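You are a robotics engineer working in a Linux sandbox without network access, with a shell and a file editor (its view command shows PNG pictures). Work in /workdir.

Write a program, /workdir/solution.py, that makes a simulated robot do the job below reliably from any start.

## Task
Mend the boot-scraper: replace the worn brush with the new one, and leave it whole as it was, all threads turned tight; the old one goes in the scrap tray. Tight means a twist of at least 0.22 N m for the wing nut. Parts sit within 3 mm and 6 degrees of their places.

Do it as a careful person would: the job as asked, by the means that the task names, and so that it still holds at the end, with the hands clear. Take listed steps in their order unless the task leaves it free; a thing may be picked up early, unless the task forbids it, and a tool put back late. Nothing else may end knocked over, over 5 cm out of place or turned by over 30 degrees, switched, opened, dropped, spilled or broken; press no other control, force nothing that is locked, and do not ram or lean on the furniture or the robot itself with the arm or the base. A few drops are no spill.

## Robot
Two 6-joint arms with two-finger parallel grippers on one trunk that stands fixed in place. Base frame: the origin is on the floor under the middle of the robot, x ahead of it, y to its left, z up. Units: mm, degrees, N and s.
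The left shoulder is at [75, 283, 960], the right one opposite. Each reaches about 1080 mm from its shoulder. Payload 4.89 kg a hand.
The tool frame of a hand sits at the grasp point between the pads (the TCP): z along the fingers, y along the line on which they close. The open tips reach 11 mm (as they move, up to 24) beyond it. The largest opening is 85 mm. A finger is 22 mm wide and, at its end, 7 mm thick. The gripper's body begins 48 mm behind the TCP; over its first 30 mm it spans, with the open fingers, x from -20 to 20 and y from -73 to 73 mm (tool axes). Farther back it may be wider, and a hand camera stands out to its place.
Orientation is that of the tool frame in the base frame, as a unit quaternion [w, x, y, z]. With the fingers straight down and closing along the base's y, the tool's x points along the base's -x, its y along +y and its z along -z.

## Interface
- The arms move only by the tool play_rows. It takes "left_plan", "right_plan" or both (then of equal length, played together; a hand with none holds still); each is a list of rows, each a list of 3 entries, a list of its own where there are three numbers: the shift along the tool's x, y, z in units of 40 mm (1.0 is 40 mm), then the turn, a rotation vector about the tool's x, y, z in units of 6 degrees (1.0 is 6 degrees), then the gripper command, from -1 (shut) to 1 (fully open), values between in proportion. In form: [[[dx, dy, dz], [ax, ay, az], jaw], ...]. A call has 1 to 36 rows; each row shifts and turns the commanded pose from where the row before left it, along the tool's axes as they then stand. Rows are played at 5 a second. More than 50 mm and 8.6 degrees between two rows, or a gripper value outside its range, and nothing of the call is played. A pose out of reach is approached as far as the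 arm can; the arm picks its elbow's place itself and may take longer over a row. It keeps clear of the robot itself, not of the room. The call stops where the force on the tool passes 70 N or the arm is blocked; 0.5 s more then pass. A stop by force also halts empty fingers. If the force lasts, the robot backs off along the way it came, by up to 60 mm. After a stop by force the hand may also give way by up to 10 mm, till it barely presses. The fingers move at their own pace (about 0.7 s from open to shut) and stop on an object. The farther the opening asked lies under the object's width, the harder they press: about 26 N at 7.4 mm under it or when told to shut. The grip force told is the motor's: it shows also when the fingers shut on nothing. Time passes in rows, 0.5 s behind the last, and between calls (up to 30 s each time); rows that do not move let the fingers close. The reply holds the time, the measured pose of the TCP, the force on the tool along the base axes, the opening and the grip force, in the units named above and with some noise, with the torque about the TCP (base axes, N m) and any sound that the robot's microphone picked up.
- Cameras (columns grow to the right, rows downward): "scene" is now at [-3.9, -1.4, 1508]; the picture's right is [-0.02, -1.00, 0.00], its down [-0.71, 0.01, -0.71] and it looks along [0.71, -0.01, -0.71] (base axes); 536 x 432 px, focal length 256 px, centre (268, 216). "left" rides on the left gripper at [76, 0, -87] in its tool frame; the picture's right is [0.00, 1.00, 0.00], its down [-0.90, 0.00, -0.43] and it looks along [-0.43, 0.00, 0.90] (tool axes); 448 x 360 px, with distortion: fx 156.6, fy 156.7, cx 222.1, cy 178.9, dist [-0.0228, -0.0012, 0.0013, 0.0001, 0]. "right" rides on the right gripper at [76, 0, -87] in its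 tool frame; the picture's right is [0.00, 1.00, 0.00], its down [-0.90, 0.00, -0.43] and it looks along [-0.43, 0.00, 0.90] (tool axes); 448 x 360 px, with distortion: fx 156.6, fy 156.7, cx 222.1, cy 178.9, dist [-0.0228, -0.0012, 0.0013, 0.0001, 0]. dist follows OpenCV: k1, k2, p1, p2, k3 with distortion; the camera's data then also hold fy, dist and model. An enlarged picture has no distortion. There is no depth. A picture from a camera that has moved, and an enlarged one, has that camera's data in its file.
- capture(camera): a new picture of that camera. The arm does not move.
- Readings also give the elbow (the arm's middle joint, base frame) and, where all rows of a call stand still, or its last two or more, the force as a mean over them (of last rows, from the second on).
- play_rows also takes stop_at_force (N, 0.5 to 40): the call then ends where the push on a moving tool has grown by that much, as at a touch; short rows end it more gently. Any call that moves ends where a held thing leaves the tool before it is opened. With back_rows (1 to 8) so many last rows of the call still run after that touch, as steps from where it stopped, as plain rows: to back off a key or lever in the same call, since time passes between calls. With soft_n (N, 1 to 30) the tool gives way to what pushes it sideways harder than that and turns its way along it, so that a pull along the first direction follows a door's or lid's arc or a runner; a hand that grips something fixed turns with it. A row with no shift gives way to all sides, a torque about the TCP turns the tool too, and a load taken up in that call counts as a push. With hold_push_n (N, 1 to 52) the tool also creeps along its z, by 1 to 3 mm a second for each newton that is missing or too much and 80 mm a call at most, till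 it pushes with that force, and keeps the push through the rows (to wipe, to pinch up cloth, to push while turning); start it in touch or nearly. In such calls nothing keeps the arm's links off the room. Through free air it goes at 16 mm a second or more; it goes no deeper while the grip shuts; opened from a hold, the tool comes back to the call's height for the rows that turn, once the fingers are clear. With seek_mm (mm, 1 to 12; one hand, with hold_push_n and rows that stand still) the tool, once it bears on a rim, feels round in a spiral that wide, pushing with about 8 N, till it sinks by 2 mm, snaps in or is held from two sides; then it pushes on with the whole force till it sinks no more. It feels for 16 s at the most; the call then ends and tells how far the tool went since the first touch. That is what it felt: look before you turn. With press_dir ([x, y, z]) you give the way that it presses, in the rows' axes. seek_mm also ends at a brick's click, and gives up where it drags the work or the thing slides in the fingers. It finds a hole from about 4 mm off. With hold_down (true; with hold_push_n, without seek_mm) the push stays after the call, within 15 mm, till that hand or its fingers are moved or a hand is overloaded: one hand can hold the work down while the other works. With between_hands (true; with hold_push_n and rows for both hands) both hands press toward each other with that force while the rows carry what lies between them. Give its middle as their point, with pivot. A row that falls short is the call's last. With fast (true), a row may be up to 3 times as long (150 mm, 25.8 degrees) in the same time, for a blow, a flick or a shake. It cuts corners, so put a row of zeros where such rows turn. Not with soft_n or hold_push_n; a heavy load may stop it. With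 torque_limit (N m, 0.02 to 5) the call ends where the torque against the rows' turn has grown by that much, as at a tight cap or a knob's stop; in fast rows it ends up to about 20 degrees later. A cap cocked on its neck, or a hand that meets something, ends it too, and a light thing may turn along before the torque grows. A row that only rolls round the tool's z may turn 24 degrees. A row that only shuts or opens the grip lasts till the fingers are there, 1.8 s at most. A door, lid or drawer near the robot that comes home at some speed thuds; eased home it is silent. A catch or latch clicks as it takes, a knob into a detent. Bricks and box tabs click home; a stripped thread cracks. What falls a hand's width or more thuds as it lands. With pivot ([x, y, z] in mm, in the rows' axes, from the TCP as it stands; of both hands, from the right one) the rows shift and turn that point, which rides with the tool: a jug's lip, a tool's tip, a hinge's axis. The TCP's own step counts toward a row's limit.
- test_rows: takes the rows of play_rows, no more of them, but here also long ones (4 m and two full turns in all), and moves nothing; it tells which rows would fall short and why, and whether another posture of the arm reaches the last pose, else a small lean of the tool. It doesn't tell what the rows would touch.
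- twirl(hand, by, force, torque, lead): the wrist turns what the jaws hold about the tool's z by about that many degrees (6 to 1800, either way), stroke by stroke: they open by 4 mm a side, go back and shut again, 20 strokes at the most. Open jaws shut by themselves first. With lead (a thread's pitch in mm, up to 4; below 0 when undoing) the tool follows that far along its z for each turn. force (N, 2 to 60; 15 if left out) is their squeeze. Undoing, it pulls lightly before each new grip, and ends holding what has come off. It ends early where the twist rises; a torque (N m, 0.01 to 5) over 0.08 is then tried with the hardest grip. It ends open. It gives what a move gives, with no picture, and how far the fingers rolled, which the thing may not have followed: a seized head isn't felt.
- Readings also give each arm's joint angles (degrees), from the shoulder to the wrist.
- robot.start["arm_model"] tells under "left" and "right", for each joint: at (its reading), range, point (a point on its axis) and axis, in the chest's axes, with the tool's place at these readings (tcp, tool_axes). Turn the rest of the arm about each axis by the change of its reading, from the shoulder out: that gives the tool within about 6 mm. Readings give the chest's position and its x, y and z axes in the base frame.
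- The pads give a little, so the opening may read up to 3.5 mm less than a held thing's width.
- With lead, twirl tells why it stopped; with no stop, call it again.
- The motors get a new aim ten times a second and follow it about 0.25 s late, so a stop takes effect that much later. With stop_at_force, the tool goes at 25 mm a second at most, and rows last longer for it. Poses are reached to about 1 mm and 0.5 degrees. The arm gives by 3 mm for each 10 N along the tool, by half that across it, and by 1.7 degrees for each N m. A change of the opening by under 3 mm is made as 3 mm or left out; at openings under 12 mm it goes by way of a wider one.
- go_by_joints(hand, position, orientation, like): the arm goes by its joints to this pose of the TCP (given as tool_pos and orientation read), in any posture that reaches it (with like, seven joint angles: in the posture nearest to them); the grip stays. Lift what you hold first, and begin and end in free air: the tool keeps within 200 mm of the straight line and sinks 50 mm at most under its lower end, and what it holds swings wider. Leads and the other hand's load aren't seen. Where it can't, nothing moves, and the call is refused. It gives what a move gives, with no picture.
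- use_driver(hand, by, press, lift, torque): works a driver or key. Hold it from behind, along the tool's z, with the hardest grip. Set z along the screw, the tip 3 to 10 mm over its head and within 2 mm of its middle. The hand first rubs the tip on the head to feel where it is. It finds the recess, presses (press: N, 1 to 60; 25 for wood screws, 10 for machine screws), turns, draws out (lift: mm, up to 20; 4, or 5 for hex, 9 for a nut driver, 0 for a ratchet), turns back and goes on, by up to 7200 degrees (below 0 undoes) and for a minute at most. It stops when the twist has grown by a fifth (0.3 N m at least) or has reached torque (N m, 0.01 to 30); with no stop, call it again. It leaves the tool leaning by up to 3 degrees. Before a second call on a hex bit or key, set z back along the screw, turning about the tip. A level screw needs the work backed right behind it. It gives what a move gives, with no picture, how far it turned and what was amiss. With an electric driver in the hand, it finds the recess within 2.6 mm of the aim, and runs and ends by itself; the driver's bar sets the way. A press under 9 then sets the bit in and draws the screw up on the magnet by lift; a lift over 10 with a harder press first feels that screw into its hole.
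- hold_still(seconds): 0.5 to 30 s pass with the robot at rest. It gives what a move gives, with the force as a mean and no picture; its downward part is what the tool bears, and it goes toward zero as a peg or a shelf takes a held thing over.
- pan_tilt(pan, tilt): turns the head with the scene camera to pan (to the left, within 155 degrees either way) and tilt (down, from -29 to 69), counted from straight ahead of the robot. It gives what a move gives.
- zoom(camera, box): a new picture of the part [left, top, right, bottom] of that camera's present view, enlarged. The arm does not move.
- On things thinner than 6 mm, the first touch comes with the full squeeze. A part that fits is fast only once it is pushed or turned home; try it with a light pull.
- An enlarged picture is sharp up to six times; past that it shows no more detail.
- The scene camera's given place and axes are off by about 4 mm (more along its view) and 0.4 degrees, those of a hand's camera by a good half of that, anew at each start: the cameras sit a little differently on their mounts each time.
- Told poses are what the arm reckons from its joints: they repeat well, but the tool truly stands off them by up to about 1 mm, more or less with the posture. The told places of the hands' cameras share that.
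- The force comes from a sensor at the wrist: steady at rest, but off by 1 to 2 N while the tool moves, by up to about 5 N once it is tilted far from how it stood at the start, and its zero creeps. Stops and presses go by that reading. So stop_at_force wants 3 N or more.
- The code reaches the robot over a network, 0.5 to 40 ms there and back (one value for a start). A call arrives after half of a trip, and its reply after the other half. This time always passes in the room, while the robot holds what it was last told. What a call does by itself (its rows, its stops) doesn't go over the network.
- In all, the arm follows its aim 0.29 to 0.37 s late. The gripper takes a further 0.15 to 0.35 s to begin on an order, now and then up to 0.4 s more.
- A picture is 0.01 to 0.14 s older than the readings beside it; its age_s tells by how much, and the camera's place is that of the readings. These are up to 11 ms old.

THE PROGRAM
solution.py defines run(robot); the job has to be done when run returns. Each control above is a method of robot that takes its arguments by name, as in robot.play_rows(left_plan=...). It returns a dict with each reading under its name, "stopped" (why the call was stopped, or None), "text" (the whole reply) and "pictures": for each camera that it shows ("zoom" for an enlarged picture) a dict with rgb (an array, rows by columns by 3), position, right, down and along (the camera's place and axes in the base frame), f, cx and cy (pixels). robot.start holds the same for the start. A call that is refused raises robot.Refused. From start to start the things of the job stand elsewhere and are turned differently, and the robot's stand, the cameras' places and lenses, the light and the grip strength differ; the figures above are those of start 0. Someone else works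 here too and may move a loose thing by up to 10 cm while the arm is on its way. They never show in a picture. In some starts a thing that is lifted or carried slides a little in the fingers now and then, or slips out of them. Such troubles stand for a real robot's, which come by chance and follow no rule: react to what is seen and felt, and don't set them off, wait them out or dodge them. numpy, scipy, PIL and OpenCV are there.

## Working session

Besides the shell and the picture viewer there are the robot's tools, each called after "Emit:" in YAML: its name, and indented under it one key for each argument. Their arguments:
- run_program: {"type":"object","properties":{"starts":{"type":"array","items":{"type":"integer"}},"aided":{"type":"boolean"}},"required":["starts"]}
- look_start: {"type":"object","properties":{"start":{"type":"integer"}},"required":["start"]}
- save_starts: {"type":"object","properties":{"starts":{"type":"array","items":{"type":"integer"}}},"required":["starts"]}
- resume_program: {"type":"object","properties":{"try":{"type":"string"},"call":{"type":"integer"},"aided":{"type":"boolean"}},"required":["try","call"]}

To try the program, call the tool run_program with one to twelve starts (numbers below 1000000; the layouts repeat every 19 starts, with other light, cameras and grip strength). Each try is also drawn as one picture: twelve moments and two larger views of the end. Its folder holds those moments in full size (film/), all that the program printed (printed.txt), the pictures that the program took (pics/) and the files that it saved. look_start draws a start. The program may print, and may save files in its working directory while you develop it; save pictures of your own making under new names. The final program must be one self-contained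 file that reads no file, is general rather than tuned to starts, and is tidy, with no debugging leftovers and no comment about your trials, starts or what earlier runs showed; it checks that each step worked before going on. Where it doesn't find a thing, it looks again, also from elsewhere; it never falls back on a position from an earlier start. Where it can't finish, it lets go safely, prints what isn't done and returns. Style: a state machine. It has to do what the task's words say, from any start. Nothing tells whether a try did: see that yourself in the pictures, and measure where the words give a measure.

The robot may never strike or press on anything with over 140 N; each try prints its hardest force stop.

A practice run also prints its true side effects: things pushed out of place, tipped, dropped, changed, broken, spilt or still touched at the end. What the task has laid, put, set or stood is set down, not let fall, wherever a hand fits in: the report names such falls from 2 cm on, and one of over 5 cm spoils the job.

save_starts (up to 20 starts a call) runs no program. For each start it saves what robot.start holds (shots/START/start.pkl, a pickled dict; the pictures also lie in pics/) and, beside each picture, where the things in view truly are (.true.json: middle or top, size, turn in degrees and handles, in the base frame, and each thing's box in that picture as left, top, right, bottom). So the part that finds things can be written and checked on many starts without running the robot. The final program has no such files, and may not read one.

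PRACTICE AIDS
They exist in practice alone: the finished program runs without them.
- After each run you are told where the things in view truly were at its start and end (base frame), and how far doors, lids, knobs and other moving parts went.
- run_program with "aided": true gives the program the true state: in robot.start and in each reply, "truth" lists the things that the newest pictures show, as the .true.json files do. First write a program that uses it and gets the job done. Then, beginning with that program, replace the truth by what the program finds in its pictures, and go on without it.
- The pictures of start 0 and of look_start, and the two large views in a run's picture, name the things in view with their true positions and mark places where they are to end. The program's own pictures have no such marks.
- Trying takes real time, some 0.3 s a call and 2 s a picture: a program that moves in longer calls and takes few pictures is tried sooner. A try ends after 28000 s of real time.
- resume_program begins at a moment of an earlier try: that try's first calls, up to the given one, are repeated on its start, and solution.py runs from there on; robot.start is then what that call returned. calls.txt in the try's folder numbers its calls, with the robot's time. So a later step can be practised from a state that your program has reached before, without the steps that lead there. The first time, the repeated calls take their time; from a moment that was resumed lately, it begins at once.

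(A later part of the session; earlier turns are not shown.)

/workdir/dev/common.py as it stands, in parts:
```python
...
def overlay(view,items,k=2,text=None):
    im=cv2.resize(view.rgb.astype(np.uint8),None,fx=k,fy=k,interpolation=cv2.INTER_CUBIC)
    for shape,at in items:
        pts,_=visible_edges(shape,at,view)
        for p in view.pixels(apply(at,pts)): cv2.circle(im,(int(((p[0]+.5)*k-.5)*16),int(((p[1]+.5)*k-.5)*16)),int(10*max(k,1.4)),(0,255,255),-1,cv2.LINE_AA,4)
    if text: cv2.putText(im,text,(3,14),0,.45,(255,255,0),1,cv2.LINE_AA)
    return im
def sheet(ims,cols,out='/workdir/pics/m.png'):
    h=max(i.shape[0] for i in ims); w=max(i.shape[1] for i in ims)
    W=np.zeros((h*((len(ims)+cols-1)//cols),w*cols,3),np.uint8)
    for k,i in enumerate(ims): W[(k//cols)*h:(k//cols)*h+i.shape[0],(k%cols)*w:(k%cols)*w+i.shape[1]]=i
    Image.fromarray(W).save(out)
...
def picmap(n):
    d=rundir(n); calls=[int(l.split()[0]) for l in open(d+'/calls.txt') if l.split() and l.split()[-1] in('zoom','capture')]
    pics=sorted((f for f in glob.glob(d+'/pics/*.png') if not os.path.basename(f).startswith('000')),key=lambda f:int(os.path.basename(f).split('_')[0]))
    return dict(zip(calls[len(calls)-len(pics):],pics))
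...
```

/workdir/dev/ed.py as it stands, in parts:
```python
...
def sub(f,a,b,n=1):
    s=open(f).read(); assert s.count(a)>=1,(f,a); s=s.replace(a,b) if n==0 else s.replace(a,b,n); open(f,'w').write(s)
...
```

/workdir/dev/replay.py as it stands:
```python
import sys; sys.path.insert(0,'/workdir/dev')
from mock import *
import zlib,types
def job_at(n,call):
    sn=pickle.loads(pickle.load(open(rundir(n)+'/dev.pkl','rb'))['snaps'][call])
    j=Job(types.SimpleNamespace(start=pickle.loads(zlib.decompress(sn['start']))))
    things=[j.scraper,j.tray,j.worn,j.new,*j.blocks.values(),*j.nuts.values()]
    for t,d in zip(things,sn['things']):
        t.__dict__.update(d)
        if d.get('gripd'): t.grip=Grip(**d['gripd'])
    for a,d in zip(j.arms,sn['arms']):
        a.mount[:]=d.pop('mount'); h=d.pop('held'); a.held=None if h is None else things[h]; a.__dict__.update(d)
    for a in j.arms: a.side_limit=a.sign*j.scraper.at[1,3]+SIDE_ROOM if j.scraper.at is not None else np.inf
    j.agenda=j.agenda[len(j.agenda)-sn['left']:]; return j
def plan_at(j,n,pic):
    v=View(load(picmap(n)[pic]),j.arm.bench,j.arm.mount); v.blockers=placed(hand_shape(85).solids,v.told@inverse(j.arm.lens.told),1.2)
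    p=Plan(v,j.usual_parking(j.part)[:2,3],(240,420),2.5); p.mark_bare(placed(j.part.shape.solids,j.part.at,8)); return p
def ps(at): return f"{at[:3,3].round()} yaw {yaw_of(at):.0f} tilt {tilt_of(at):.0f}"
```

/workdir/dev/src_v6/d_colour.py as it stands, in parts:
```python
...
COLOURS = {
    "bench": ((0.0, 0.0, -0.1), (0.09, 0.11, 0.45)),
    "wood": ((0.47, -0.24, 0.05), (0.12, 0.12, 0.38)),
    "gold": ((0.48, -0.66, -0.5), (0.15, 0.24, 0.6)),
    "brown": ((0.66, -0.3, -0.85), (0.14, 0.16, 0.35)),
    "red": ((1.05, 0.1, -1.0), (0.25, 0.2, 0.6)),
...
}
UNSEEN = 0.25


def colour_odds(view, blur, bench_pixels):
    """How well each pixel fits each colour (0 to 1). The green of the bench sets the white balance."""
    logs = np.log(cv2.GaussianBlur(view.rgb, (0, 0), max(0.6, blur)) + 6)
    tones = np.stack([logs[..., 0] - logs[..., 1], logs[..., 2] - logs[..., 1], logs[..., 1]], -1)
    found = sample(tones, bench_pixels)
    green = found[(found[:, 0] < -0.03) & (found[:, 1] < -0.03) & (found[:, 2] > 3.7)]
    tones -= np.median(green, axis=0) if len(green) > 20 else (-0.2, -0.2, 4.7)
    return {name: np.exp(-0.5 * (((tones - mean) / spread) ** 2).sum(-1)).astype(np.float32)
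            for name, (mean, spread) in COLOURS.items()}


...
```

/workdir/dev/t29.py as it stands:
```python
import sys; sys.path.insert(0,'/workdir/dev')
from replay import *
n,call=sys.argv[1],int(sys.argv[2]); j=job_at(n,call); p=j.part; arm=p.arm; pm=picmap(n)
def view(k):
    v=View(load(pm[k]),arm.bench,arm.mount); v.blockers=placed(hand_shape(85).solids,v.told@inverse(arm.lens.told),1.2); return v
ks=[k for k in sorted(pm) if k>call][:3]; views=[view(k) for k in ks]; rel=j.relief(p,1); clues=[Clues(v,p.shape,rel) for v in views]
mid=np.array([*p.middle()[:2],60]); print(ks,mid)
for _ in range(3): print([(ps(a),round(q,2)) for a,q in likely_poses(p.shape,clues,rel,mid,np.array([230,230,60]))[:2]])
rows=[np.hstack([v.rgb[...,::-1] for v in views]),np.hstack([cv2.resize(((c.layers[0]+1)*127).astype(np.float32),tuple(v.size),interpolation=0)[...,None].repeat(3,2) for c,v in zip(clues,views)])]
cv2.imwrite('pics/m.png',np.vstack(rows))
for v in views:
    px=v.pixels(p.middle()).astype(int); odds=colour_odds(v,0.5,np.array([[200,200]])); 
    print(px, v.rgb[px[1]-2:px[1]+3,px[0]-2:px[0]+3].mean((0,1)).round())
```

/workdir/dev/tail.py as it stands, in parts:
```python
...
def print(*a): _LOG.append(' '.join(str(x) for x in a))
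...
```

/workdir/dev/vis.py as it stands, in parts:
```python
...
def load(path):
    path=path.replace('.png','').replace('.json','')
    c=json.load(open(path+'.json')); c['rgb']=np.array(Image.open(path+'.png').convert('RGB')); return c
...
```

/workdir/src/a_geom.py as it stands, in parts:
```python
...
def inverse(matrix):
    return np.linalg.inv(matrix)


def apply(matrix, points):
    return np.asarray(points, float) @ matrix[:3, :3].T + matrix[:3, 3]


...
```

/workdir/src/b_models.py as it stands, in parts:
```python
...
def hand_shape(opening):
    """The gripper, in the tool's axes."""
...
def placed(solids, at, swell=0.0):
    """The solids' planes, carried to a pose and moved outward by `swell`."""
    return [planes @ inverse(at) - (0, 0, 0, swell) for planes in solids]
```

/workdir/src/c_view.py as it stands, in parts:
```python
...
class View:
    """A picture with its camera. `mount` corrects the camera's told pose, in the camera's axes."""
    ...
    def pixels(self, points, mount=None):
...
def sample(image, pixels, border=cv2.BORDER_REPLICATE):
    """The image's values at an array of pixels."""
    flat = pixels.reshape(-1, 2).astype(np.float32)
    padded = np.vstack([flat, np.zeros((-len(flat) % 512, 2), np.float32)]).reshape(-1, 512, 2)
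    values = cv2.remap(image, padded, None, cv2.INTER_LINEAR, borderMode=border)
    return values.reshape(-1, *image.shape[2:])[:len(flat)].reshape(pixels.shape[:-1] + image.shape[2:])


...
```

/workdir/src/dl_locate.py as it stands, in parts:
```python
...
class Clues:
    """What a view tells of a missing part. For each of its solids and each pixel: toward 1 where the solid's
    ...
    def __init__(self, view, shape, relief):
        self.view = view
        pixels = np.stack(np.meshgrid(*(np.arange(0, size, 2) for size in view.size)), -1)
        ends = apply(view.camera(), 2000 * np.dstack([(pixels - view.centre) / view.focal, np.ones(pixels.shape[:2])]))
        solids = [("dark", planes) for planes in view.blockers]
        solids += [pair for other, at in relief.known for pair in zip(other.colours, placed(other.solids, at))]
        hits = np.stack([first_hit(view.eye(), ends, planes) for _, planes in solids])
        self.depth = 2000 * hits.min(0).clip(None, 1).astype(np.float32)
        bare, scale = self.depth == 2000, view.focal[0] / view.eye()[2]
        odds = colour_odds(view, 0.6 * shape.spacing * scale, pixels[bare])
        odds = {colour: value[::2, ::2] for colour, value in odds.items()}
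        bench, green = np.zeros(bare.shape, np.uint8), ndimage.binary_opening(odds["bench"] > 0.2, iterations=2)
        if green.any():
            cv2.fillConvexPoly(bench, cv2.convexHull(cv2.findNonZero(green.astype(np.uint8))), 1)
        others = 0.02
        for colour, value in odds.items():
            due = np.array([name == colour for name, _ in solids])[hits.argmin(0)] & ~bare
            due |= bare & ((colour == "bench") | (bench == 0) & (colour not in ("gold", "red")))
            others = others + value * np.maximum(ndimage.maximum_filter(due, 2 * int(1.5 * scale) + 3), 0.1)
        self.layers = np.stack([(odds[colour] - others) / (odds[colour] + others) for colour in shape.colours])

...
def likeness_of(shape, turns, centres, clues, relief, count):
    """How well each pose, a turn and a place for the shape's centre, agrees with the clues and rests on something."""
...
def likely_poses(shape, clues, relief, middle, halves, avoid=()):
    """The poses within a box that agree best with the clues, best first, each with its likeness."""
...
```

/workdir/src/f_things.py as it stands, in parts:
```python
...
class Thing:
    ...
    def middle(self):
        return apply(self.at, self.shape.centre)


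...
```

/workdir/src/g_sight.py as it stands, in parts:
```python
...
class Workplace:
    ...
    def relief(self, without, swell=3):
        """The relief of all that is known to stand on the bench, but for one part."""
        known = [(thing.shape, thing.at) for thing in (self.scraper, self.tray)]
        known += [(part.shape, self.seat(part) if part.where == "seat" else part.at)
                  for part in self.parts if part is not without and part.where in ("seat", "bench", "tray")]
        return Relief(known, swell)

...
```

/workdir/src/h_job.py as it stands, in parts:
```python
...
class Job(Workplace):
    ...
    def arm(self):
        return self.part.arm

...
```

```bash
cd /workdir && export OMP_NUM_THREADS=1 && python3 dev/t29.py 026_start51 124; cat dev/mock.py | head -30; cat dev/tail.py
```

```text
[128, 130, 132] [590.21 219.72  60.  ]
[('[792.  -7.  25.] yaw -81 tilt 81', np.float64(-0.1)), ('[790. -16.  19.] yaw -68 tilt 69', np.float64(-0.1))]
[('[802. -15.  19.] yaw 93 tilt 87', np.float64(-0.1)), ('[784.  -6.  21.] yaw -64 tilt 66', np.float64(-0.1))]
[('[778. -25.  28.] yaw -1 tilt 99', np.float64(-0.1)), ('[791.  -3.  21.] yaw -70 tilt 72', np.float64(-0.1))]
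[225 213] [179. 172. 118.]
[219 214] [136. 123.  64.]
[221 114] [173. 154.  80.]
import sys; sys.path.insert(0,'/workdir/dev')
from common import *
class Rob:
    def __init__(s,n): s.start=pickle.load(open(f'/workdir/shots/{n}/start.pkl','rb'))
def job_of(n):
    j=Job(Rob(n)); g={t['name']:t for t in json.load(open(f'/workdir/shots/{n}/pics/000_scene.true.json'))['things']}
    X,Y=g['worn brush']['centre'][:2]; nb=g['new brush']
    j.scraper.at=pose((X,Y,0)); j.tray.at=pose((X+20,Y+300,0)); j.new.at=upright((*nb['centre'][:2],0),nb['yaw'])
    for a in j.arms: a.side_limit=a.sign*Y+SIDE_ROOM
    return j
def fake_plan(j,part,extra=()):
    rel=j.relief(part,1); rel=Relief(rel.known+list(extra),3); wish=j.usual_parking(part)[:2,3]
    p=Plan.__new__(Plan); p.cell=2.5
    lines=[c+np.arange(-h,h+1e-6,2.5) for c,h in zip(wish,(240,420))]; p.grid=np.stack(np.meshgrid(*lines,[0.0],indexing='ij'),-1)[:,:,0]
    loc=p.grid-j.scraper.at[:3,3]
    bare=(rel.clearance(p.grid)>=0)&(loc[...,0]>-190)&(np.abs(loc[...,1])<600)&~((loc[...,0]>130)&(np.abs(loc[...,1])<230))
    p.rooms=ndimage.distance_transform_edt(np.pad(bare,1))[1:-1,1:-1]*2.5; return p
def lean(g): return None if g is None else (round(yaw_of(g@DOWN)),round(tilt_of(g@DOWN)))
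if __name__=='__main__':
  for n in range(19):
    j=job_of(n); o=j.scraper.at[:3,3]; out=[n,o[:2],j.new.at[:2,3]-o[:2],round(yaw_of(j.new.at))]; t=time.process_time()
    while j.agenda:
        p=j.part
        if p.where=='seat': p.at=j.seat(p)
        g=j.grip_for(p,p.at)
        if j.goal=='bench':
            at=j.parking_for(p,fake_plan(j,p),None); out.append(at is not None and (at[:2,3]-o[:2]).astype(int)); p.at=at
        if j.goal=='tray': p.at=at_height(j.tray.at,4); out.append('tray%d'%p.arm.spare_reach(at_height(j.tray.at,115)@hand_pose(25,0,lean(g)[1])))
        if p.kind is not NUT or g is None: out.append(lean(g))
        p.where=j.goal; j.agenda.pop(0)


# ======== dev harness
import pickle, time, base64, io, traceback, os, zlib
np.set_printoptions(precision=2, suppress=True, linewidth=250)
_DEV = dict(calls=0, truth=[], pic=None, clock=0, fits=[], job=None)
import builtins
_LOG = []
def print(*a): _LOG.append(' '.join(str(x) for x in a))
def _p(at): return f"{at[:3,3]} yaw {yaw_of(at):.1f} tilt {tilt_of(at):.1f}"
class _Proxy:
    def __init__(s, r): s._r = r; s.start = r.start; s.Refused = r.Refused
    def __getattr__(s, name):
        f = getattr(s._r, name)
        def g(**k):
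            r = f(**k); _DEV['calls'] += 1
            if r.get('truth'): _DEV['truth'] = r['truth']
            if name in ('capture', 'zoom'): _DEV['pic'] = _DEV['calls']
            elif name == 'play_rows':
                h = 'left' if 'left_plan' in k else 'right'; _DEV['clock'] = r['clock']
                o = {a: (round(float(b), 2) if np.isscalar(b) else np.round(b, 2).tolist()) for a, b in k.items() if not a.endswith('plan')}
                tx = [l[:130] for l in r['text'].split('\n') if 'joints allow' not in l and not l.startswith(('left_', 'right_', 'chest', 'head', 'clock', 'stops so far', 'left joints', 'right joints', 'truth'))]
                q = r[h + '_orientation']; R = np.eye(4); R[:3, :3] = Rotation.from_quat(np.roll(q, -1)).as_matrix(); R = R @ DOWN
                print(f"  #{_DEV['calls']} t{r['clock']} {h[0]} n{len(k[h+'_plan'])} {o or ''} p{r[h+'_tool_pos']} y{yaw_of(R):.1f} l{tilt_of(R):.1f} F{r[h+'_ft_force']} T{r[h+'_ft_torque']} w{r[h+'_grip_width']} {tx or ''}")
            return r
        return g
_View0 = View.__init__
def _vi(s, picture, *a, **k):
    _View0(s, picture, *a, **k); s.pic = _DEV['pic']
View.__init__ = _vi
def _truth(at):
    best = None
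    for t in _DEV['truth']:
        if 'centre' in t:
            d = np.hypot(*(np.array(t['centre'][:2]) - at[:2, 3])) + abs(t['foot_top_z'][0] - 740 - at[2, 3])
            if best is None or d < best[0]: best = (d, t)
    return f"| T {best[1]['name']} {best[1]['centre'][:2]} z{best[1]['foot_top_z'][0]-740} y{best[1]['yaw']} t{best[1]['tilt']}" if best and best[0] < 40 else ''
_fit0 = fit_edges
def fit_edges(shape, start, views, spread, *a, **k):
    at, q = _fit0(shape, start, views, spread, *a, **k)
    name = shape.name
    print(f"FIT pic{views[0].pic} {name} q{q:.2f} {_p(at)} {_truth(at)}" + (f" mount {views[0].mount}" if len(views) > 1 else ''))
    v = views[0]
    _DEV['fits'].append(dict(pic=v.pic, name=name, start=start, at=at, q=q, told=v.told.copy(), mount=v.mount.copy(), blockers=v.blockers, args=_DEV.get('search')))
    return at, q
_search0 = search_edges
def search_edges(shape, start, view, ranges, axes=None):
    _DEV['search'] = (start, ranges, axes); return _search0(shape, start, view, ranges, axes)
def _named(n):
    f = globals()[n + '_shape']
    def g(*a):
        s = f(*a); s.name = n if not a else a[1]; return s
    globals()[n + '_shape'] = g
for _n in ('nut', 'block', 'brush', 'scraper', 'tray'): _named(_n)
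STUD.name = 'stud'
_pit0 = Tufts.follow
def _pit(s, *a):
    at, q = _pit0(s, *a); print(f"FIT tufts pic{a[0].pic} q{q:.2f} {_p(at)} {_truth(at)}"); return at, q
Tufts.follow = _pit
_find0 = Plan.find
def _find(s, shape, *a):
    at, q = _find0(s, shape, *a); print(f"COL pic{s.view.pic} {shape.name} q{q:.2f} {at is not None and _p(at)} {at is not None and _truth(at)}"); return at, q
Plan.find = _find
def _snapshot(job, state):
    def sp(t):
        t.tuftsd = getattr(t, 'tufts', None) and t.tufts.__dict__
        t.gripd = getattr(t, 'grip', None) and t.grip.__dict__
        return {k: v for k, v in t.__dict__.items() if k in ('at', 'measured', 'where', 'in_hand', 'parking', 'tuftsd', 'gripd')}
    things = [job.scraper, job.tray, job.worn, job.new, *job.blocks.values(), *job.nuts.values()]
    return pickle.dumps(dict(state=state.__name__, calls=_DEV['calls'], left=len(job.agenda), things=[sp(t) for t in things],
        arms=[dict(opening=a.opening, bench=a.bench, mount=a.mount.copy(), calibrated=a.calibrated, resting=a.resting, held=a.held and things.index(a.held)) if not a.held else dict(opening=a.opening, bench=a.bench, mount=a.mount.copy(), calibrated=a.calibrated, resting=a.resting, held=things.index(a.held)) for a in job.arms],
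        start=_DEV['start']))
def _slim(start):
    s = {k: v for k, v in start.items() if k not in ('truth', 'text')}
    s['pictures'] = {c: {k: (np.zeros_like(v) if k == 'rgb' else v) for k, v in p.items()} for c, p in start['pictures'].items()}
    return zlib.compress(pickle.dumps(s))
def run(robot):
    px = _Proxy(robot); snaps = {}
    if RESUME:
        sn = pickle.loads(base64.b64decode(RESUME)); now = robot.start
        _DEV['start'] = sn['start']; px.start = pickle.loads(zlib.decompress(sn['start'])); job = Job(px)
        things = [job.scraper, job.tray, job.worn, job.new, *job.blocks.values(), *job.nuts.values()]
        for t, d in zip(things, sn['things']):
            t.__dict__.update(d)
            if d.get('gripd'): t.grip = Grip(**d['gripd'])
            if d.get('tuftsd'): t.tufts = Tufts.__new__(Tufts); t.tufts.__dict__.update(d['tuftsd'])
        if 'left_tool_pos' not in now: now = robot.hold_still(seconds=0.5); sn['calls'] += 1
        for a, d in zip(job.arms, sn['arms']):
            a.mount[:] = d.pop('mount'); h = d.pop('held'); a.held = None if h is None else things[h]; a.__dict__.update(d); a.reading = now
        for a in job.arms: a.side_limit = a.sign * job.scraper.at[1, 3] + SIDE_ROOM
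        job.agenda = job.agenda[len(job.agenda) - sn['left']:]; _DEV['calls'] = sn['calls']; first = sn['state']
    else:
        _DEV['start'] = _slim(robot.start); job = Job(px); first = 'survey'
    def traced(name):
        f = getattr(job, name)
        def g():
            print(f"STATE {name} call {_DEV['calls']} t{_DEV['clock']} {job.agenda[0][0].name + '>' + job.agenda[0][1] if job.agenda else ''} cpu {time.process_time():.0f}")
            snaps.setdefault(_DEV['calls'], _snapshot(job, g))
            if STOP and STOP(job, name): return None
            return f()
        g.__name__ = name; return g
    for name in STATES: setattr(job, name, traced(name))
    try: job.run(getattr(job, first))
    except Exception: print(traceback.format_exc())
    finally:
        pickle.dump(dict(fits=_DEV["fits"], snaps=snaps), open("dev.pkl", "wb")); open("log.txt", "w").write("\n".join(_LOG) + "\n")
        builtins.print("\n".join([l for l in _LOG if not l.startswith(("  #", "FIT", "COL", "STATE", "PROBE", "DROP"))][-22:]))[ WARN:0@3.530] global loadsave.cpp:1063 imwrite_ Unsupported depth image for selected encoder is fallbacked to CV_8U.
```

View /workdir/pics/m.png

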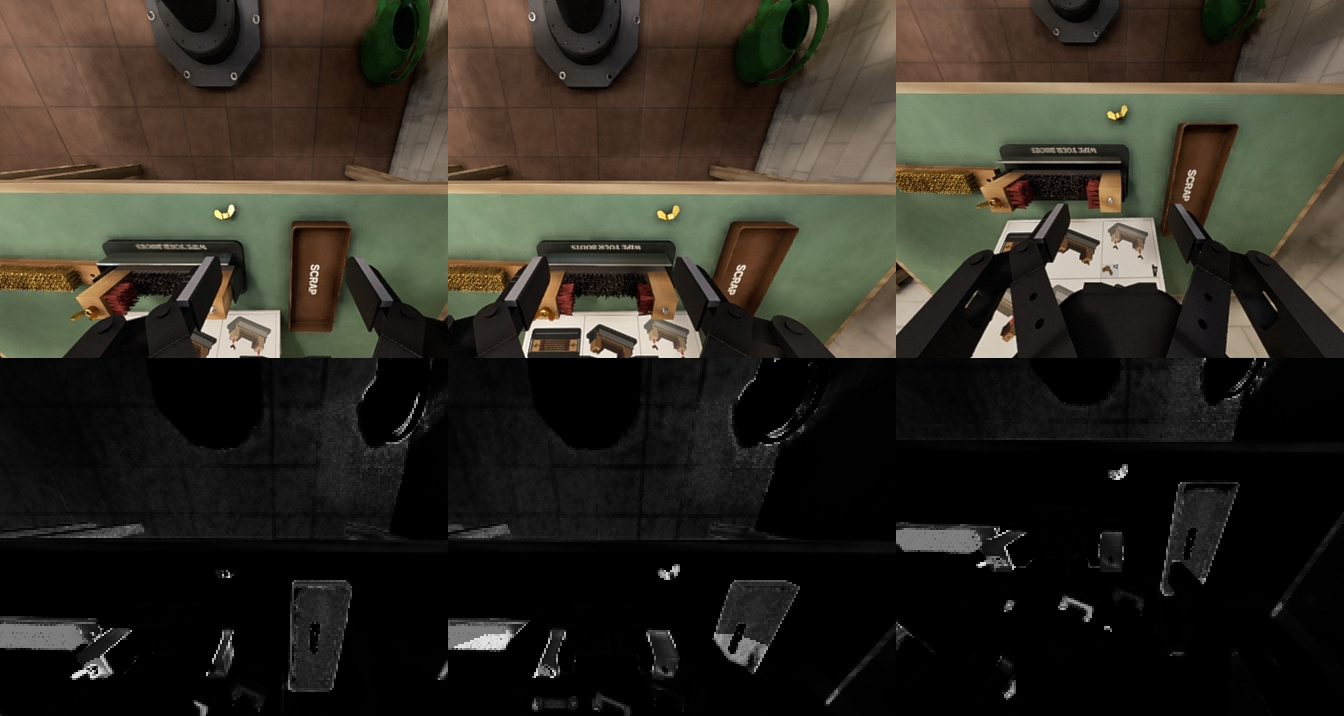

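```bash
cd /workdir && cp -r src dev/src_v7 && cat dev/ed.py && cat > dev/t32.py <<'EOF'
"""nut searches: likeness at the known pose and at the best other pose, for colour variants"""
import sys,re; sys.path.insert(0,'/workdir/dev')
from replay import *
import replay,mock,common
cases=[c for c in pickle.load(open('dev/searches.pkl','rb')) if 'nut' in c[3]]
part,of=int(sys.argv[1]),int(sys.argv[2]); out=[]
for n,c,e,name,at in cases[part::of]:
    j=job_at(n,c); p=j.part; arm=j.arm; pm=picmap(n); ks=[k for k in sorted(pm) if k>c and (e is None or k<=e)]
    def view(k):
        v=View(load(pm[k]),arm.bench,arm.mount); v.blockers=placed(hand_shape(85).solids,v.told@inverse(arm.lens.told),1.2); return v
    rel=j.relief(p,1); views=[view(k) for k in ks[:3]]; clues=[Clues(v,p.shape,rel) for v in views]
    mid=np.array([*p.middle()[:2],60]); a,q=likely_poses(p.shape,clues,rel,mid,np.array([230,230,60]))[0]
    true=apply(at,p.shape.centre); d=np.linalg.norm(apply(a,p.shape.centre)-true)
    b,r=likely_poses(p.shape,clues,rel,mid,np.array([230,230,60]),[true])[0]
    close=np.nan
    if e is not None:
        cl=[Clues(view(k),p.shape,rel) for k in ks[-3:]]
        close=likeness_of(p.shape,Rotation.from_matrix(at[None,:3,:3]),true[None],cl,rel,400)[0]
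    out.append((n,c,len(ks),d,q,r,close))
pickle.dump(out,open(f'/tmp/t32_{sys.argv[3]}_{part}.pkl','wb'))
EOF
export OMP_NUM_THREADS=1; time (python3 dev/t32.py 0 2 base & python3 dev/t32.py 1 2 base; wait)
cat > dev/t33.py <<'EOF'
import sys,pickle,numpy as np
R={v:sorted(sum((pickle.load(open(f'/tmp/t32_{v}_{k}.pkl','rb')) for k in (0,1)),[])) for v in sys.argv[1:]}
for v,r in R.items():
    a=np.array([x[3:] for x in r]); ok=(a[:,0]<20)&(a[:,1]>0)
    print(v,'first guess right',ok.sum(),'of',len(r),'q',np.percentile(a[ok,1],[5,25,50]).round(2),'other',np.percentile(a[:,2],[50,75,95]).round(2),'close',np.nanpercentile(a[:,3],[0,5,25,50]).round(2))
for rows in zip(*R.values()):
    if any(x[3]>20 or x[4]<0.1 for x in rows): print(rows[0][:3],*[ '| d%3.0f q%5.2f o%5.2f c%5.2f'%x[3:] for x in rows])
EOF
python3 dev/t33.py base
```

```text
import os; os.chdir('/workdir')
def sub(f,a,b,n=1):
    s=open(f).read(); assert s.count(a)>=1,(f,a); s=s.replace(a,b) if n==0 else s.replace(a,b,n); open(f,'w').write(s)
def between(f,a,b,new):
    s=open(f).read(); i=s.index(a); j=s.index(b,i); open(f,'w').write(s[:i]+new+s[j:])
A,B,C,D,E,F,G,H=["src/"+n for n in sorted(os.listdir("src")) if n[1]=="_"]; L="src/dl_locate.py"; R="src/fr_grips.py"
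base first guess right 109 of 113 q [0.19 0.32 0.37] other [-0.03 -0.01  0.12] close [0.26 0.37 0.45 0.49]
('026_start51', 124, 15) | d313 q-0.10 o-0.10 c  nan
('026_start53', 96, 12) | d  8 q-0.04 o-0.10 c 0.45
('026_start54', 549, 6) | d116 q 0.07 o 0.07 c  nan
('026_start55', 726, 6) | d240 q 0.04 o 0.02 c  nan
('026_start56', 650, 6) | d  4 q 0.02 o-0.03 c 0.43
real	2m47.236s
user	5m19.968s
sys	0m8.818s
```

```bash
cd /workdir && python3 - <<'EOF'
import sys; sys.path.insert(0,'dev')
from ed import *
sub(D,'''UNSEEN = 0.25


def colour_odds(view, blur, bench_pixels):''','''GLINT = ((0.27, -0.42, 0.55), (0.09, 0.17, 0.28))      # of brass that mirrors the light
UNSEEN = 0.25


def colour_odds(view, blur, bench_pixels, **more_colours):''')
sub(D,'''for name, (mean, spread) in COLOURS.items()}''','''for name, (mean, spread) in {**COLOURS, **more_colours}.items()}''')
sub(L,'''        odds = colour_odds(view, 0.6 * shape.spacing * scale, pixels[bare])
''','''        odds = colour_odds(view, 0.6 * shape.spacing * scale, pixels[bare], glint=GLINT)
        odds["gold"] = np.maximum(odds["gold"], odds.pop("glint"))
''')
sub(C,'''np.zeros((-len(flat) % 512, 2), np.float32)''','''np.zeros((512 - len(flat) % 512, 2), np.float32)''')
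EOF
diff -r src dev/src_v7; export OMP_NUM_THREADS=1; (python3 dev/t32.py 0 2 glint & python3 dev/t32.py 1 2 glint; wait); python3 dev/t33.py base glint
```

```text
diff -r src/c_view.py dev/src_v7/c_view.py
61c61
<     padded = np.vstack([flat, np.zeros((512 - len(flat) % 512, 2), np.float32)]).reshape(-1, 512, 2)
---
>     padded = np.vstack([flat, np.zeros((-len(flat) % 512, 2), np.float32)]).reshape(-1, 512, 2)
diff -r src/d_colour.py dev/src_v7/d_colour.py
14d13
< GLINT = ((0.27, -0.42, 0.55), (0.09, 0.17, 0.28))      # of brass that mirrors the light
18c17
< def colour_odds(view, blur, bench_pixels, **more_colours):
---
> def colour_odds(view, blur, bench_pixels):
26c25
<             for name, (mean, spread) in {**COLOURS, **more_colours}.items()}
---
>             for name, (mean, spread) in COLOURS.items()}
diff -r src/dl_locate.py dev/src_v7/dl_locate.py
42,43c42
<         odds = colour_odds(view, 0.6 * shape.spacing * scale, pixels[bare], glint=GLINT)
<         odds["gold"] = np.maximum(odds["gold"], odds.pop("glint"))
---
>         odds = colour_odds(view, 0.6 * shape.spacing * scale, pixels[bare])
base first guess right 109 of 113 q [0.19 0.32 0.37] other [-0.03 -0.01  0.12] close [0.26 0.37 0.45 0.49]
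glint first guess right 113 of 113 q [0.25 0.35 0.4 ] other [-0.02 -0.01  0.12] close [0.27 0.41 0.47 0.51]
('026_start51', 124, 15) | d313 q-0.10 o-0.10 c  nan | d  5 q 0.54 o-0.10 c  nan
('026_start53', 96, 12) | d  8 q-0.04 o-0.10 c 0.45 | d  1 q 0.54 o-0.09 c 0.78
('026_start54', 549, 6) | d116 q 0.07 o 0.07 c  nan | d  2 q 0.51 o 0.06 c  nan
('026_start55', 726, 6) | d240 q 0.04 o 0.02 c  nan | d  3 q 0.43 o 0.02 c  nan
('026_start56', 650, 6) | d  4 q 0.02 o-0.03 c 0.43 | d  3 q 0.17 o-0.03 c 0.45
```

```bash
cd /workdir && cat dev/st.sh dev/lg.sh; dev/st.sh 026_start55 | cut -c1-900 | head -60; grep -n "STATE\|DROP\|: the\|: some" runs/026_start55/log.txt | sed -n 1,75p | cut -c1-150
```

```text
#!/bin/bash
# st.sh run: compact state trace
grep "STATE [^c]\|^[a-z_]*:\|^DROP (" /workdir/runs/$1/log.txt | sed 's/ call \([0-9]*\) t.*/@\1/; s/^STATE //; s/^DROP/DROP/' | cut -c1-130 | grep -v "left the fingers" | awk '/@/{printf "%s ",$0; next}{print "\n  " $0}' | sed 's/recover@[0-9]* //g; s/find_parking@[0-9]* //g; s/put_on@[0-9]* slide_down@[0-9]*/put/g; s/start_thread@[0-9]* screw_on@[0-9]* tighten@[0-9]*/screw/g; s/reach_nut@[0-9]* unscrew@[0-9]*/unscrew/g; s/take_anyhow/TA/g; s/set_right/SR/g; s/search/S/g' | grep -v '^$'; echo
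#!/bin/bash
# lg.sh run from to
f=$(ls -d /workdir/runs/$1*)/log.txt
sed -n "${2:-1},${3:-\$}p" $f | sed "s/{'stop_at_force': \([0-9.]*\)}/saf\1/; s/, /,/g; s/  */ /g; s/\[\"stopped in row \([0-9]*\)[^]]*force on the tool changed.*/STOP\1/" | cut -c1-${W:-150}
survey@0 learn_camera@4 unscrew lay_down@86 
  DROP ('left wing nut', 'bench') at [725.61 203.95  49.91] yaw 0.0 tilt 0.7
S@96 TA@110 S@120 TA@134 draw_out@134 S@140 TA@154 draw_out@154 S@160 TA@174 draw_out@174 S@180 TA@194 draw_out@194 S@200 TA@214 draw_out@214 S@220 learn_camera@235 unscrew lay_down@315 
  DROP ('right wing nut', 'bench') at [ 785.65 -187.62  115.06] yaw 4.7 tilt 0.4
S@322 pick_up@338 lay_down@346 pick_up@364 lay_down@376 pick_up@393 lay_down@404 pick_up@417 lay_down@437 pick_up@450 put pick_up@487 put pick_up@522 put_on@533 
  DROP ('left side brush', 'seat') at [784.28 191.7   56.34] yaw -89.8 tilt 0.5
S@540 TA@558 SR@566 S@574 pick_up@593 put TA@626 
  TA: the left wing nut is not where it was left
S@631 TA@644 
  TA: the fingers did not get the left wing nut
S@653 TA@667 draw_out@667 S@673 TA@687 
  TA: the fingers did not get the left wing nut
S@696 TA@710 SR@718 S@726 

1:DROPS {'left wing nut>bench': 218, 'left wing nut>seat': 168, 'right wing nut>bench': 87, 'right wing nut>seat': 99, 'left side brush>seat': 65}
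2:STATE survey call 0 t0 left wing nut>bench cpu 0
9:STATE choose call 4 t4.5 left wing nut>bench cpu 2
10:STATE learn_camera call 4 t4.5 left wing nut>bench cpu 2
26:  #18 t28.8 l n25 {'stop_at_force': 3.0} p[785.5, 104.8, 863.3] y-90.3 l0.0 F[0.5, -0.5, 0.6] T[0.07, 0.04, 0.0] w32.3 ["stopped in row 16 (left ha
34:STATE choose call 24 t35.6 left wing nut>bench cpu 3
35:STATE find_parking call 24 t35.6 left wing nut>bench cpu 3
37:STATE choose call 26 t37.3 left wing nut>bench cpu 3
38:STATE reach_nut call 26 t37.3 left wing nut>bench cpu 3
45:STATE unscrew call 32 t46.4 left wing nut>bench cpu 4
49:  #36 t52.8 l n11 {'stop_at_force': 5.0} p[785.1, 105.3, 868.5] y89.8 l0.0 F[-0.7, -0.1, -1.4] T[0.04, -0.02, 0.0] w16.3 ["stopped in row 5 (left h
54:  #41 t62.2 l n10 {'stop_at_force': 5.0} p[784.9, 105.8, 868.3] y90.0 l0.1 F[-1.8, 3.1, 0.3] T[0.04, -0.12, 0.01] w16.3 ["stopped in row 4 (left ha
59:  #46 t71.5 l n10 {'stop_at_force': 5.0} p[785.0, 106.3, 869.2] y90.0 l0.2 F[-0.4, 1.7, -0.2] T[0.1, -0.06, -0.04] w16.3 ["stopped in row 5 (left h
64:  #51 t80.7 l n11 {'stop_at_force': 5.0} p[785.2, 105.8, 870.6] y89.7 l0.3 F[-0.9, 2.1, -0.5] T[0.17, -0.06, -0.03] w16.3 ["stopped in row 5 (left 
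69:  #56 t90.0 l n11 {'stop_at_force': 5.0} p[784.9, 106.0, 870.6] y89.8 l0.1 F[-1.6, 2.3, -0.3] T[0.19, -0.13, -0.04] w16.3 ["stopped in row 5 (left 
74:  #61 t99.5 l n11 {'stop_at_force': 5.0} p[784.8, 106.5, 871.3] y89.8 l0.1 F[-0.7, 2.5, -0.2] T[0.14, -0.1, -0.04] w16.3 ["stopped in row 6 (left h
79:  #66 t108.5 l n11 {'stop_at_force': 5.0} p[784.7, 106.1, 871.9] y89.9 l0.3 F[-1.1, 2.6, -0.1] T[0.1, -0.16, 0.02] w16.3 ["stopped in row 5 (left h
84:  #71 t117.7 l n10 {'stop_at_force': 5.0} p[784.7, 105.7, 872.3] y90.0 l0.1 F[-1.3, 2.7, -0.8] T[0.07, -0.13, -0.04] w16.3 ["stopped in row 5 (left
89:  #76 t126.9 l n11 {'stop_at_force': 5.0} p[784.9, 106.0, 873.3] y89.8 l0.0 F[0.0, 2.1, -0.3] T[0.18, -0.03, -0.04] w16.3 ["stopped in row 5 (left 
94:  #81 t136.2 l n11 {'stop_at_force': 5.0} p[784.8, 106.0, 873.7] y89.9 l0.3 F[-1.0, 2.6, -0.3] T[0.22, -0.1, -0.03] w16.3 ["stopped in row 5 (left 
100:STATE choose call 86 t146.7 left wing nut>bench cpu 4
101:STATE lay_down call 86 t146.7 left wing nut>bench cpu 4
110:DROP ('left wing nut', 'bench') at [725.61 203.95  49.91] yaw 0.0 tilt 0.7
111:lay_down: the left wing nut left the fingers
112:STATE recover call 94 t161.6 left wing nut>bench cpu 6
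115:STATE choose call 96 t166.7 left wing nut>bench cpu 6
116:STATE search call 96 t166.7 left wing nut>bench cpu 6
136:STATE choose call 110 t181.6 left wing nut>bench cpu 9
137:STATE take_anyhow call 110 t181.6 left wing nut>bench cpu 9
144:  #118 t200.6 l n12 {'stop_at_force': 15.0} p[727.6, 180.8, 809.1] y-73.1 l6.1 F[-0.4, -0.9, -0.6] T[0.11, -0.09, 0.01] w27.5 ['stopped in row 12 
145:take_anyhow: the left wing nut left the fingers
146:STATE recover call 118 t200.6 left wing nut>bench cpu 11
149:STATE choose call 120 t206.1 left wing nut>bench cpu 11
150:STATE search call 120 t206.1 left wing nut>bench cpu 11
170:STATE choose call 134 t221.6 left wing nut>bench cpu 14
171:STATE take_anyhow call 134 t221.6 left wing nut>bench cpu 14
172:STATE draw_out call 134 t221.6 left wing nut>bench cpu 14
176:  #138 t234.2 l n18 {'stop_at_force': 3.0} p[754.5, 165.1, 782.6] y-89.8 l0.2 F[0.3, -0.8, 0.7] T[0.15, 0.04, 0.03] w0.0 ["stopped in row 17 (left
179:STATE choose call 140 t239.9 left wing nut>bench cpu 14
180:STATE search call 140 t239.9 left wing nut>bench cpu 14
200:STATE choose call 154 t256.1 left wing nut>bench cpu 16
201:STATE take_anyhow call 154 t256.1 left wing nut>bench cpu 16
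202:STATE draw_out call 154 t256.1 left wing nut>bench cpu 17
206:  #158 t269.0 l n19 {'stop_at_force': 3.0} p[742.2, 165.6, 782.6] y-89.8 l0.3 F[-0.1, -0.6, 0.3] T[0.11, -0.02, 0.03] w0.0 ["stopped in row 19 (le
209:STATE choose call 160 t274.7 left wing nut>bench cpu 17
210:STATE search call 160 t274.7 left wing nut>bench cpu 17
230:STATE choose call 174 t291.2 left wing nut>bench cpu 19
231:STATE take_anyhow call 174 t291.2 left wing nut>bench cpu 19
232:STATE draw_out call 174 t291.2 left wing nut>bench cpu 20
236:  #178 t303.7 l n18 {'stop_at_force': 3.0} p[743.3, 164.5, 782.8] y-89.9 l0.3 F[0.3, -0.3, 1.2] T[0.06, 0.04, 0.03] w0.0 ["stopped in row 17 (left
239:STATE choose call 180 t309.4 left wing nut>bench cpu 20
240:STATE search call 180 t309.4 left wing nut>bench cpu 20
260:STATE choose call 194 t325.9 left wing nut>bench cpu 23
261:STATE take_anyhow call 194 t325.9 left wing nut>bench cpu 23
262:STATE draw_out call 194 t325.9 left wing nut>bench cpu 23
266:  #198 t338.7 l n18 {'stop_at_force': 3.0} p[744.3, 162.9, 782.8] y-90.2 l0.3 F[-0.5, 0.0, 1.1] T[0.03, -0.08, 0.02] w0.0 ["stopped in row 17 (lef
269:STATE choose call 200 t344.4 left wing nut>bench cpu 23
270:STATE search call 200 t344.4 left wing nut>bench cpu 23
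290:STATE choose call 214 t360.8 left wing nut>bench cpu 25
291:STATE take_anyhow call 214 t360.8 left wing nut>bench cpu 25
292:STATE draw_out call 214 t360.8 left wing nut>bench cpu 26
296:  #218 t372.9 l n18 {'stop_at_force': 3.0} p[744.9, 162.6, 782.7] y-90.2 l0.2 F[-0.3, -0.3, 0.7] T[0.07, -0.04, 0.02] w0.0 ["stopped in row 17 (le
299:STATE choose call 220 t378.6 left wing nut>bench cpu 26
300:STATE search call 220 t378.6 left wing nut>bench cpu 26
320:STATE choose call 234 t394.8 left wing nut>bench cpu 28
322:STATE learn_camera call 235 t399.0 right wing nut>bench cpu 28
336:  #247 t422.2 r n24 {'stop_at_force': 3.0} p[785.6, -105.7, 863.3] y89.7 l0.3 F[-0.6, 0.4, -0.6] T[-0.04, -0.09, -0.01] w31.6 ["stopped in row 15 
344:STATE choose call 253 t429.3 right wing nut>bench cpu 29
345:STATE find_parking call 253 t429.3 right wing nut>bench cpu 29
347:STATE choose call 255 t430.8 right wing nut>bench cpu 29
348:STATE reach_nut call 255 t430.8 right wing nut>bench cpu 29
355:STATE unscrew call 261 t440.1 right wing nut>bench cpu 30
359:  #265 t446.5 r n10 {'stop_at_force': 5.0} p[785.2, -105.7, 867.3] y89.8 l0.1 F[-1.6, 0.2, -1.2] T[-0.06, -0.13, 0.01] w16.3 ["stopped in row 4 (r
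364:  #270 t455.9 r n11 {'stop_at_force': 5.0} p[785.3, -106.0, 868.5] y89.8 l0.1 F[-0.8, 0.4, -1.0] T[-0.07, -0.03, -0.01] w16.3 ["stopped in row 5 (
369:  #275 t465.2 r n11 {'stop_at_force': 5.0} p[785.2, -105.6, 869.1] y90.0 l0.2 F[-1.5, 0.6, -2.3] T[-0.11, -0.1, 0.01] w16.3 ["stopped in row 5 (ri
```

```bash
cd /workdir && cat > /tmp/a.py <<'EOF'
import sys; sys.path.insert(0,'/workdir/dev')
from replay import *
n='026_start55'; pm=picmap(n); ims=[]
for c in (110,134,154,174,214,234,644,667,687,710):
    j=job_at(n,c); p=j.nuts[1]; print(c,p.where,ps(inverse(j.scraper.at)@p.at), p.at[:3,2], p.at[:3,0])
    k=[k for k in sorted(pm) if k<=c][-2]; v=View(load(pm[k]),j.arms[0].bench,j.arms[0].mount)
    ims.append(cv2.resize(overlay(v,[(p.shape,p.at)],1,str(c)),(300,240)))
sheet(ims,5)
EOF
OMP_NUM_THREADS=1 python3 /tmp/a.py; W=170 dev/lg.sh 026_start55 136 149;  W=170 dev/lg.sh 026_start55 171 179; W=170 dev/lg.sh 026_start55 201 209; grep -n "call 626\|call 644\|call 687\|call 653\|call 696" runs/026_start55/log.txt
```

```text
110 astray [-61. 192.   9.] yaw -143 tilt 92 [ 0.3  -0.95 -0.03] [-0.9  -0.28 -0.32]
134 astray [-34. 173.  13.] yaw 28 tilt 120 [ 0.38 -0.78 -0.5 ] [0.9  0.43 0.03]
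154 astray [-47. 173.  13.] yaw 26 tilt 118 [ 0.38 -0.8  -0.46] [0.9  0.43 0.  ]
174 astray [-44. 172.  13.] yaw 20 tilt 119 [ 0.3  -0.82 -0.49] [0.94 0.34 0.  ]
214 astray [-43. 170.  13.] yaw -159 tilt 117 [ 0.29 -0.84 -0.45] [-0.95 -0.31 -0.03]
234 bench [-52. 180.   0.] yaw -125 tilt 0 [0. 0. 1.] [-0.58 -0.82  0.  ]
644 astray [-40. 161.   9.] yaw 91 tilt 92 [ 0.95  0.31 -0.03] [-0.3   0.91 -0.29]
667 astray [-33. 156.   9.] yaw 120 tilt 90 [0.68 0.74 0.01] [-0.7   0.65 -0.3 ]
687 astray [-64. 173.   9.] yaw 120 tilt 90 [0.68 0.74 0.01] [-0.7   0.65 -0.31]
710 astray [-62. 178.  13.] yaw 149 tilt 120 [ 0.43  0.76 -0.49] [-0.87  0.48 -0.02]
STATE choose call 110 t181.6 left wing nut>bench cpu 9
STATE take_anyhow call 110 t181.6 left wing nut>bench cpu 9
 #111 t185.8 l n4 p[753.9,197.1,911.6] y0.1 l0.2 F[-0.2,-0.4,-0.1] T[0.06,-0.02,-0.01] w85.3 
 #113 t188.0 l n1 p[754.0,197.4,911.6] y-0.5 l0.1 F[-0.3,-0.6,-0.1] T[0.1,-0.03,0.0] w52.0 
 #114 t190.8 l n11 p[727.8,180.7,890.7] y-73.1 l6.1 F[-0.3,-0.5,0.2] T[0.07,-0.04,0.02] w52.0 
 #115 t192.1 l n3 p[727.8,180.5,833.1] y-73.1 l6.1 F[-0.8,-0.4,0.0] T[0.06,-0.12,0.03] w52.0 
 #116 t195.6 l n14 saf10.0 p[728.0,180.6,763.3] y-73.1 l6.1 F[-1.0,0.3,-0.3] T[-0.04,-0.14,0.04] w52.0 
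 #117 t197.5 l n1 p[727.8,180.8,763.7] y-73.1 l6.1 F[-1.6,-0.5,3.1] T[0.08,-0.06,0.03] w39.1 
 #118 t200.6 l n12 saf15.0 p[727.6,180.8,809.1] y-73.1 l6.1 F[-0.4,-0.9,-0.6] T[0.11,-0.09,0.01] w27.5 ['stopped in row 12 (left hand): the held thing left the tool; the 
take_anyhow: the left wing nut left the fingers
STATE recover call 118 t200.6 left wing nut>bench cpu 11
 #119 t202.1 l n1 p[727.6,180.8,809.1] y-73.1 l6.1 F[-0.5,-0.5,-0.6] T[0.06,-0.09,0.0] w47.9 
 #120 t206.1 l n17 saf15.0 p[727.5,180.9,889.2] y-73.1 l6.1 F[-0.1,-0.4,0.1] T[0.06,-0.02,0.01] w47.9 
STATE choose call 120 t206.1 left wing nut>bench cpu 11
STATE take_anyhow call 134 t221.6 left wing nut>bench cpu 14
STATE draw_out call 134 t221.6 left wing nut>bench cpu 14
 #135 t225.6 l n1 p[815.1,274.4,900.4] y0.0 l0.1 F[-0.5,-0.8,0.2] T[0.1,-0.08,0.0] w0.0 
 #136 t228.8 l n13 p[754.2,165.1,891.1] y-89.8 l0.2 F[0.1,0.1,-0.6] T[-0.01,0.02,0.02] w0.0 
 #137 t230.3 l n4 p[754.0,165.3,795.8] y-89.8 l0.2 F[0.2,-0.5,0.5] T[0.08,0.03,0.02] w0.0 
 #138 t234.2 l n18 saf3.0 p[754.5,165.1,782.6] y-89.8 l0.2 F[0.3,-0.8,0.7] T[0.15,0.04,0.03] w0.0 STOP17
 #139 t238.4 l n18 {'hold_push_n': 4.0,'press_dir': [-0.0,-0.0,1.0]} p[720.7,175.0,780.9] y-89.8 l0.3 F[1.1,1.1,4.6] T[0.12,0.06,0.02] w0.0 
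 #140 t239.9 l n4 p[720.1,175.1,887.6] y-89.8 l0.1 F[-0.5,-0.4,-0.2] T[0.07,-0.09,0.0] w0.0 
STATE choose call 140 t239.9 left wing nut>bench cpu 14
STATE take_anyhow call 154 t256.1 left wing nut>bench cpu 16
STATE draw_out call 154 t256.1 left wing nut>bench cpu 17
 #155 t259.9 l n1 p[814.0,273.8,899.8] y-0.1 l0.2 F[-0.5,-0.2,0.8] T[0.03,-0.08,0.02] w0.0 
 #156 t263.1 l n13 p[742.0,166.0,890.1] y-90.0 l0.1 F[-0.1,-0.4,-0.1] T[0.08,-0.01,0.03] w0.0 
 #157 t264.6 l n4 p[741.8,165.7,796.1] y-89.8 l0.1 F[-0.2,-0.4,0.3] T[0.07,-0.03,0.02] w0.0 
 #158 t269.0 l n19 saf3.0 p[742.2,165.6,782.6] y-89.8 l0.3 F[-0.1,-0.6,0.3] T[0.11,-0.02,0.03] w0.0 STOP19
 #159 t273.2 l n18 {'hold_push_n': 4.0,'press_dir': [-0.0,-0.0,1.0]} p[711.8,183.6,774.1] y-89.8 l0.1 F[0.0,-1.1,0.0] T[0.17,-0.02,0.03] w0.0 
 #160 t274.7 l n4 p[711.6,183.7,891.1] y-89.8 l0.1 F[0.3,-0.7,-0.9] T[0.1,0.03,0.0] w0.0 
STATE choose call 160 t274.7 left wing nut>bench cpu 17
793:STATE choose call 626 t1077.0 left side brush>seat cpu 54
794:STATE take_anyhow call 626 t1077.0 left wing nut>seat cpu 54
822:STATE choose call 644 t1099.9 left wing nut>seat cpu 56
823:STATE take_anyhow call 644 t1099.9 left wing nut>seat cpu 56
834:STATE choose call 653 t1122.7 left wing nut>seat cpu 57
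835:STATE search call 653 t1122.7 left wing nut>seat cpu 57
885:STATE choose call 687 t1172.2 left wing nut>seat cpu 63
886:STATE take_anyhow call 687 t1172.2 left wing nut>seat cpu 63
897:STATE choose call 696 t1198.0 left wing nut>seat cpu 65
898:STATE search call 696 t1198.0 left wing nut>seat cpu 65
```

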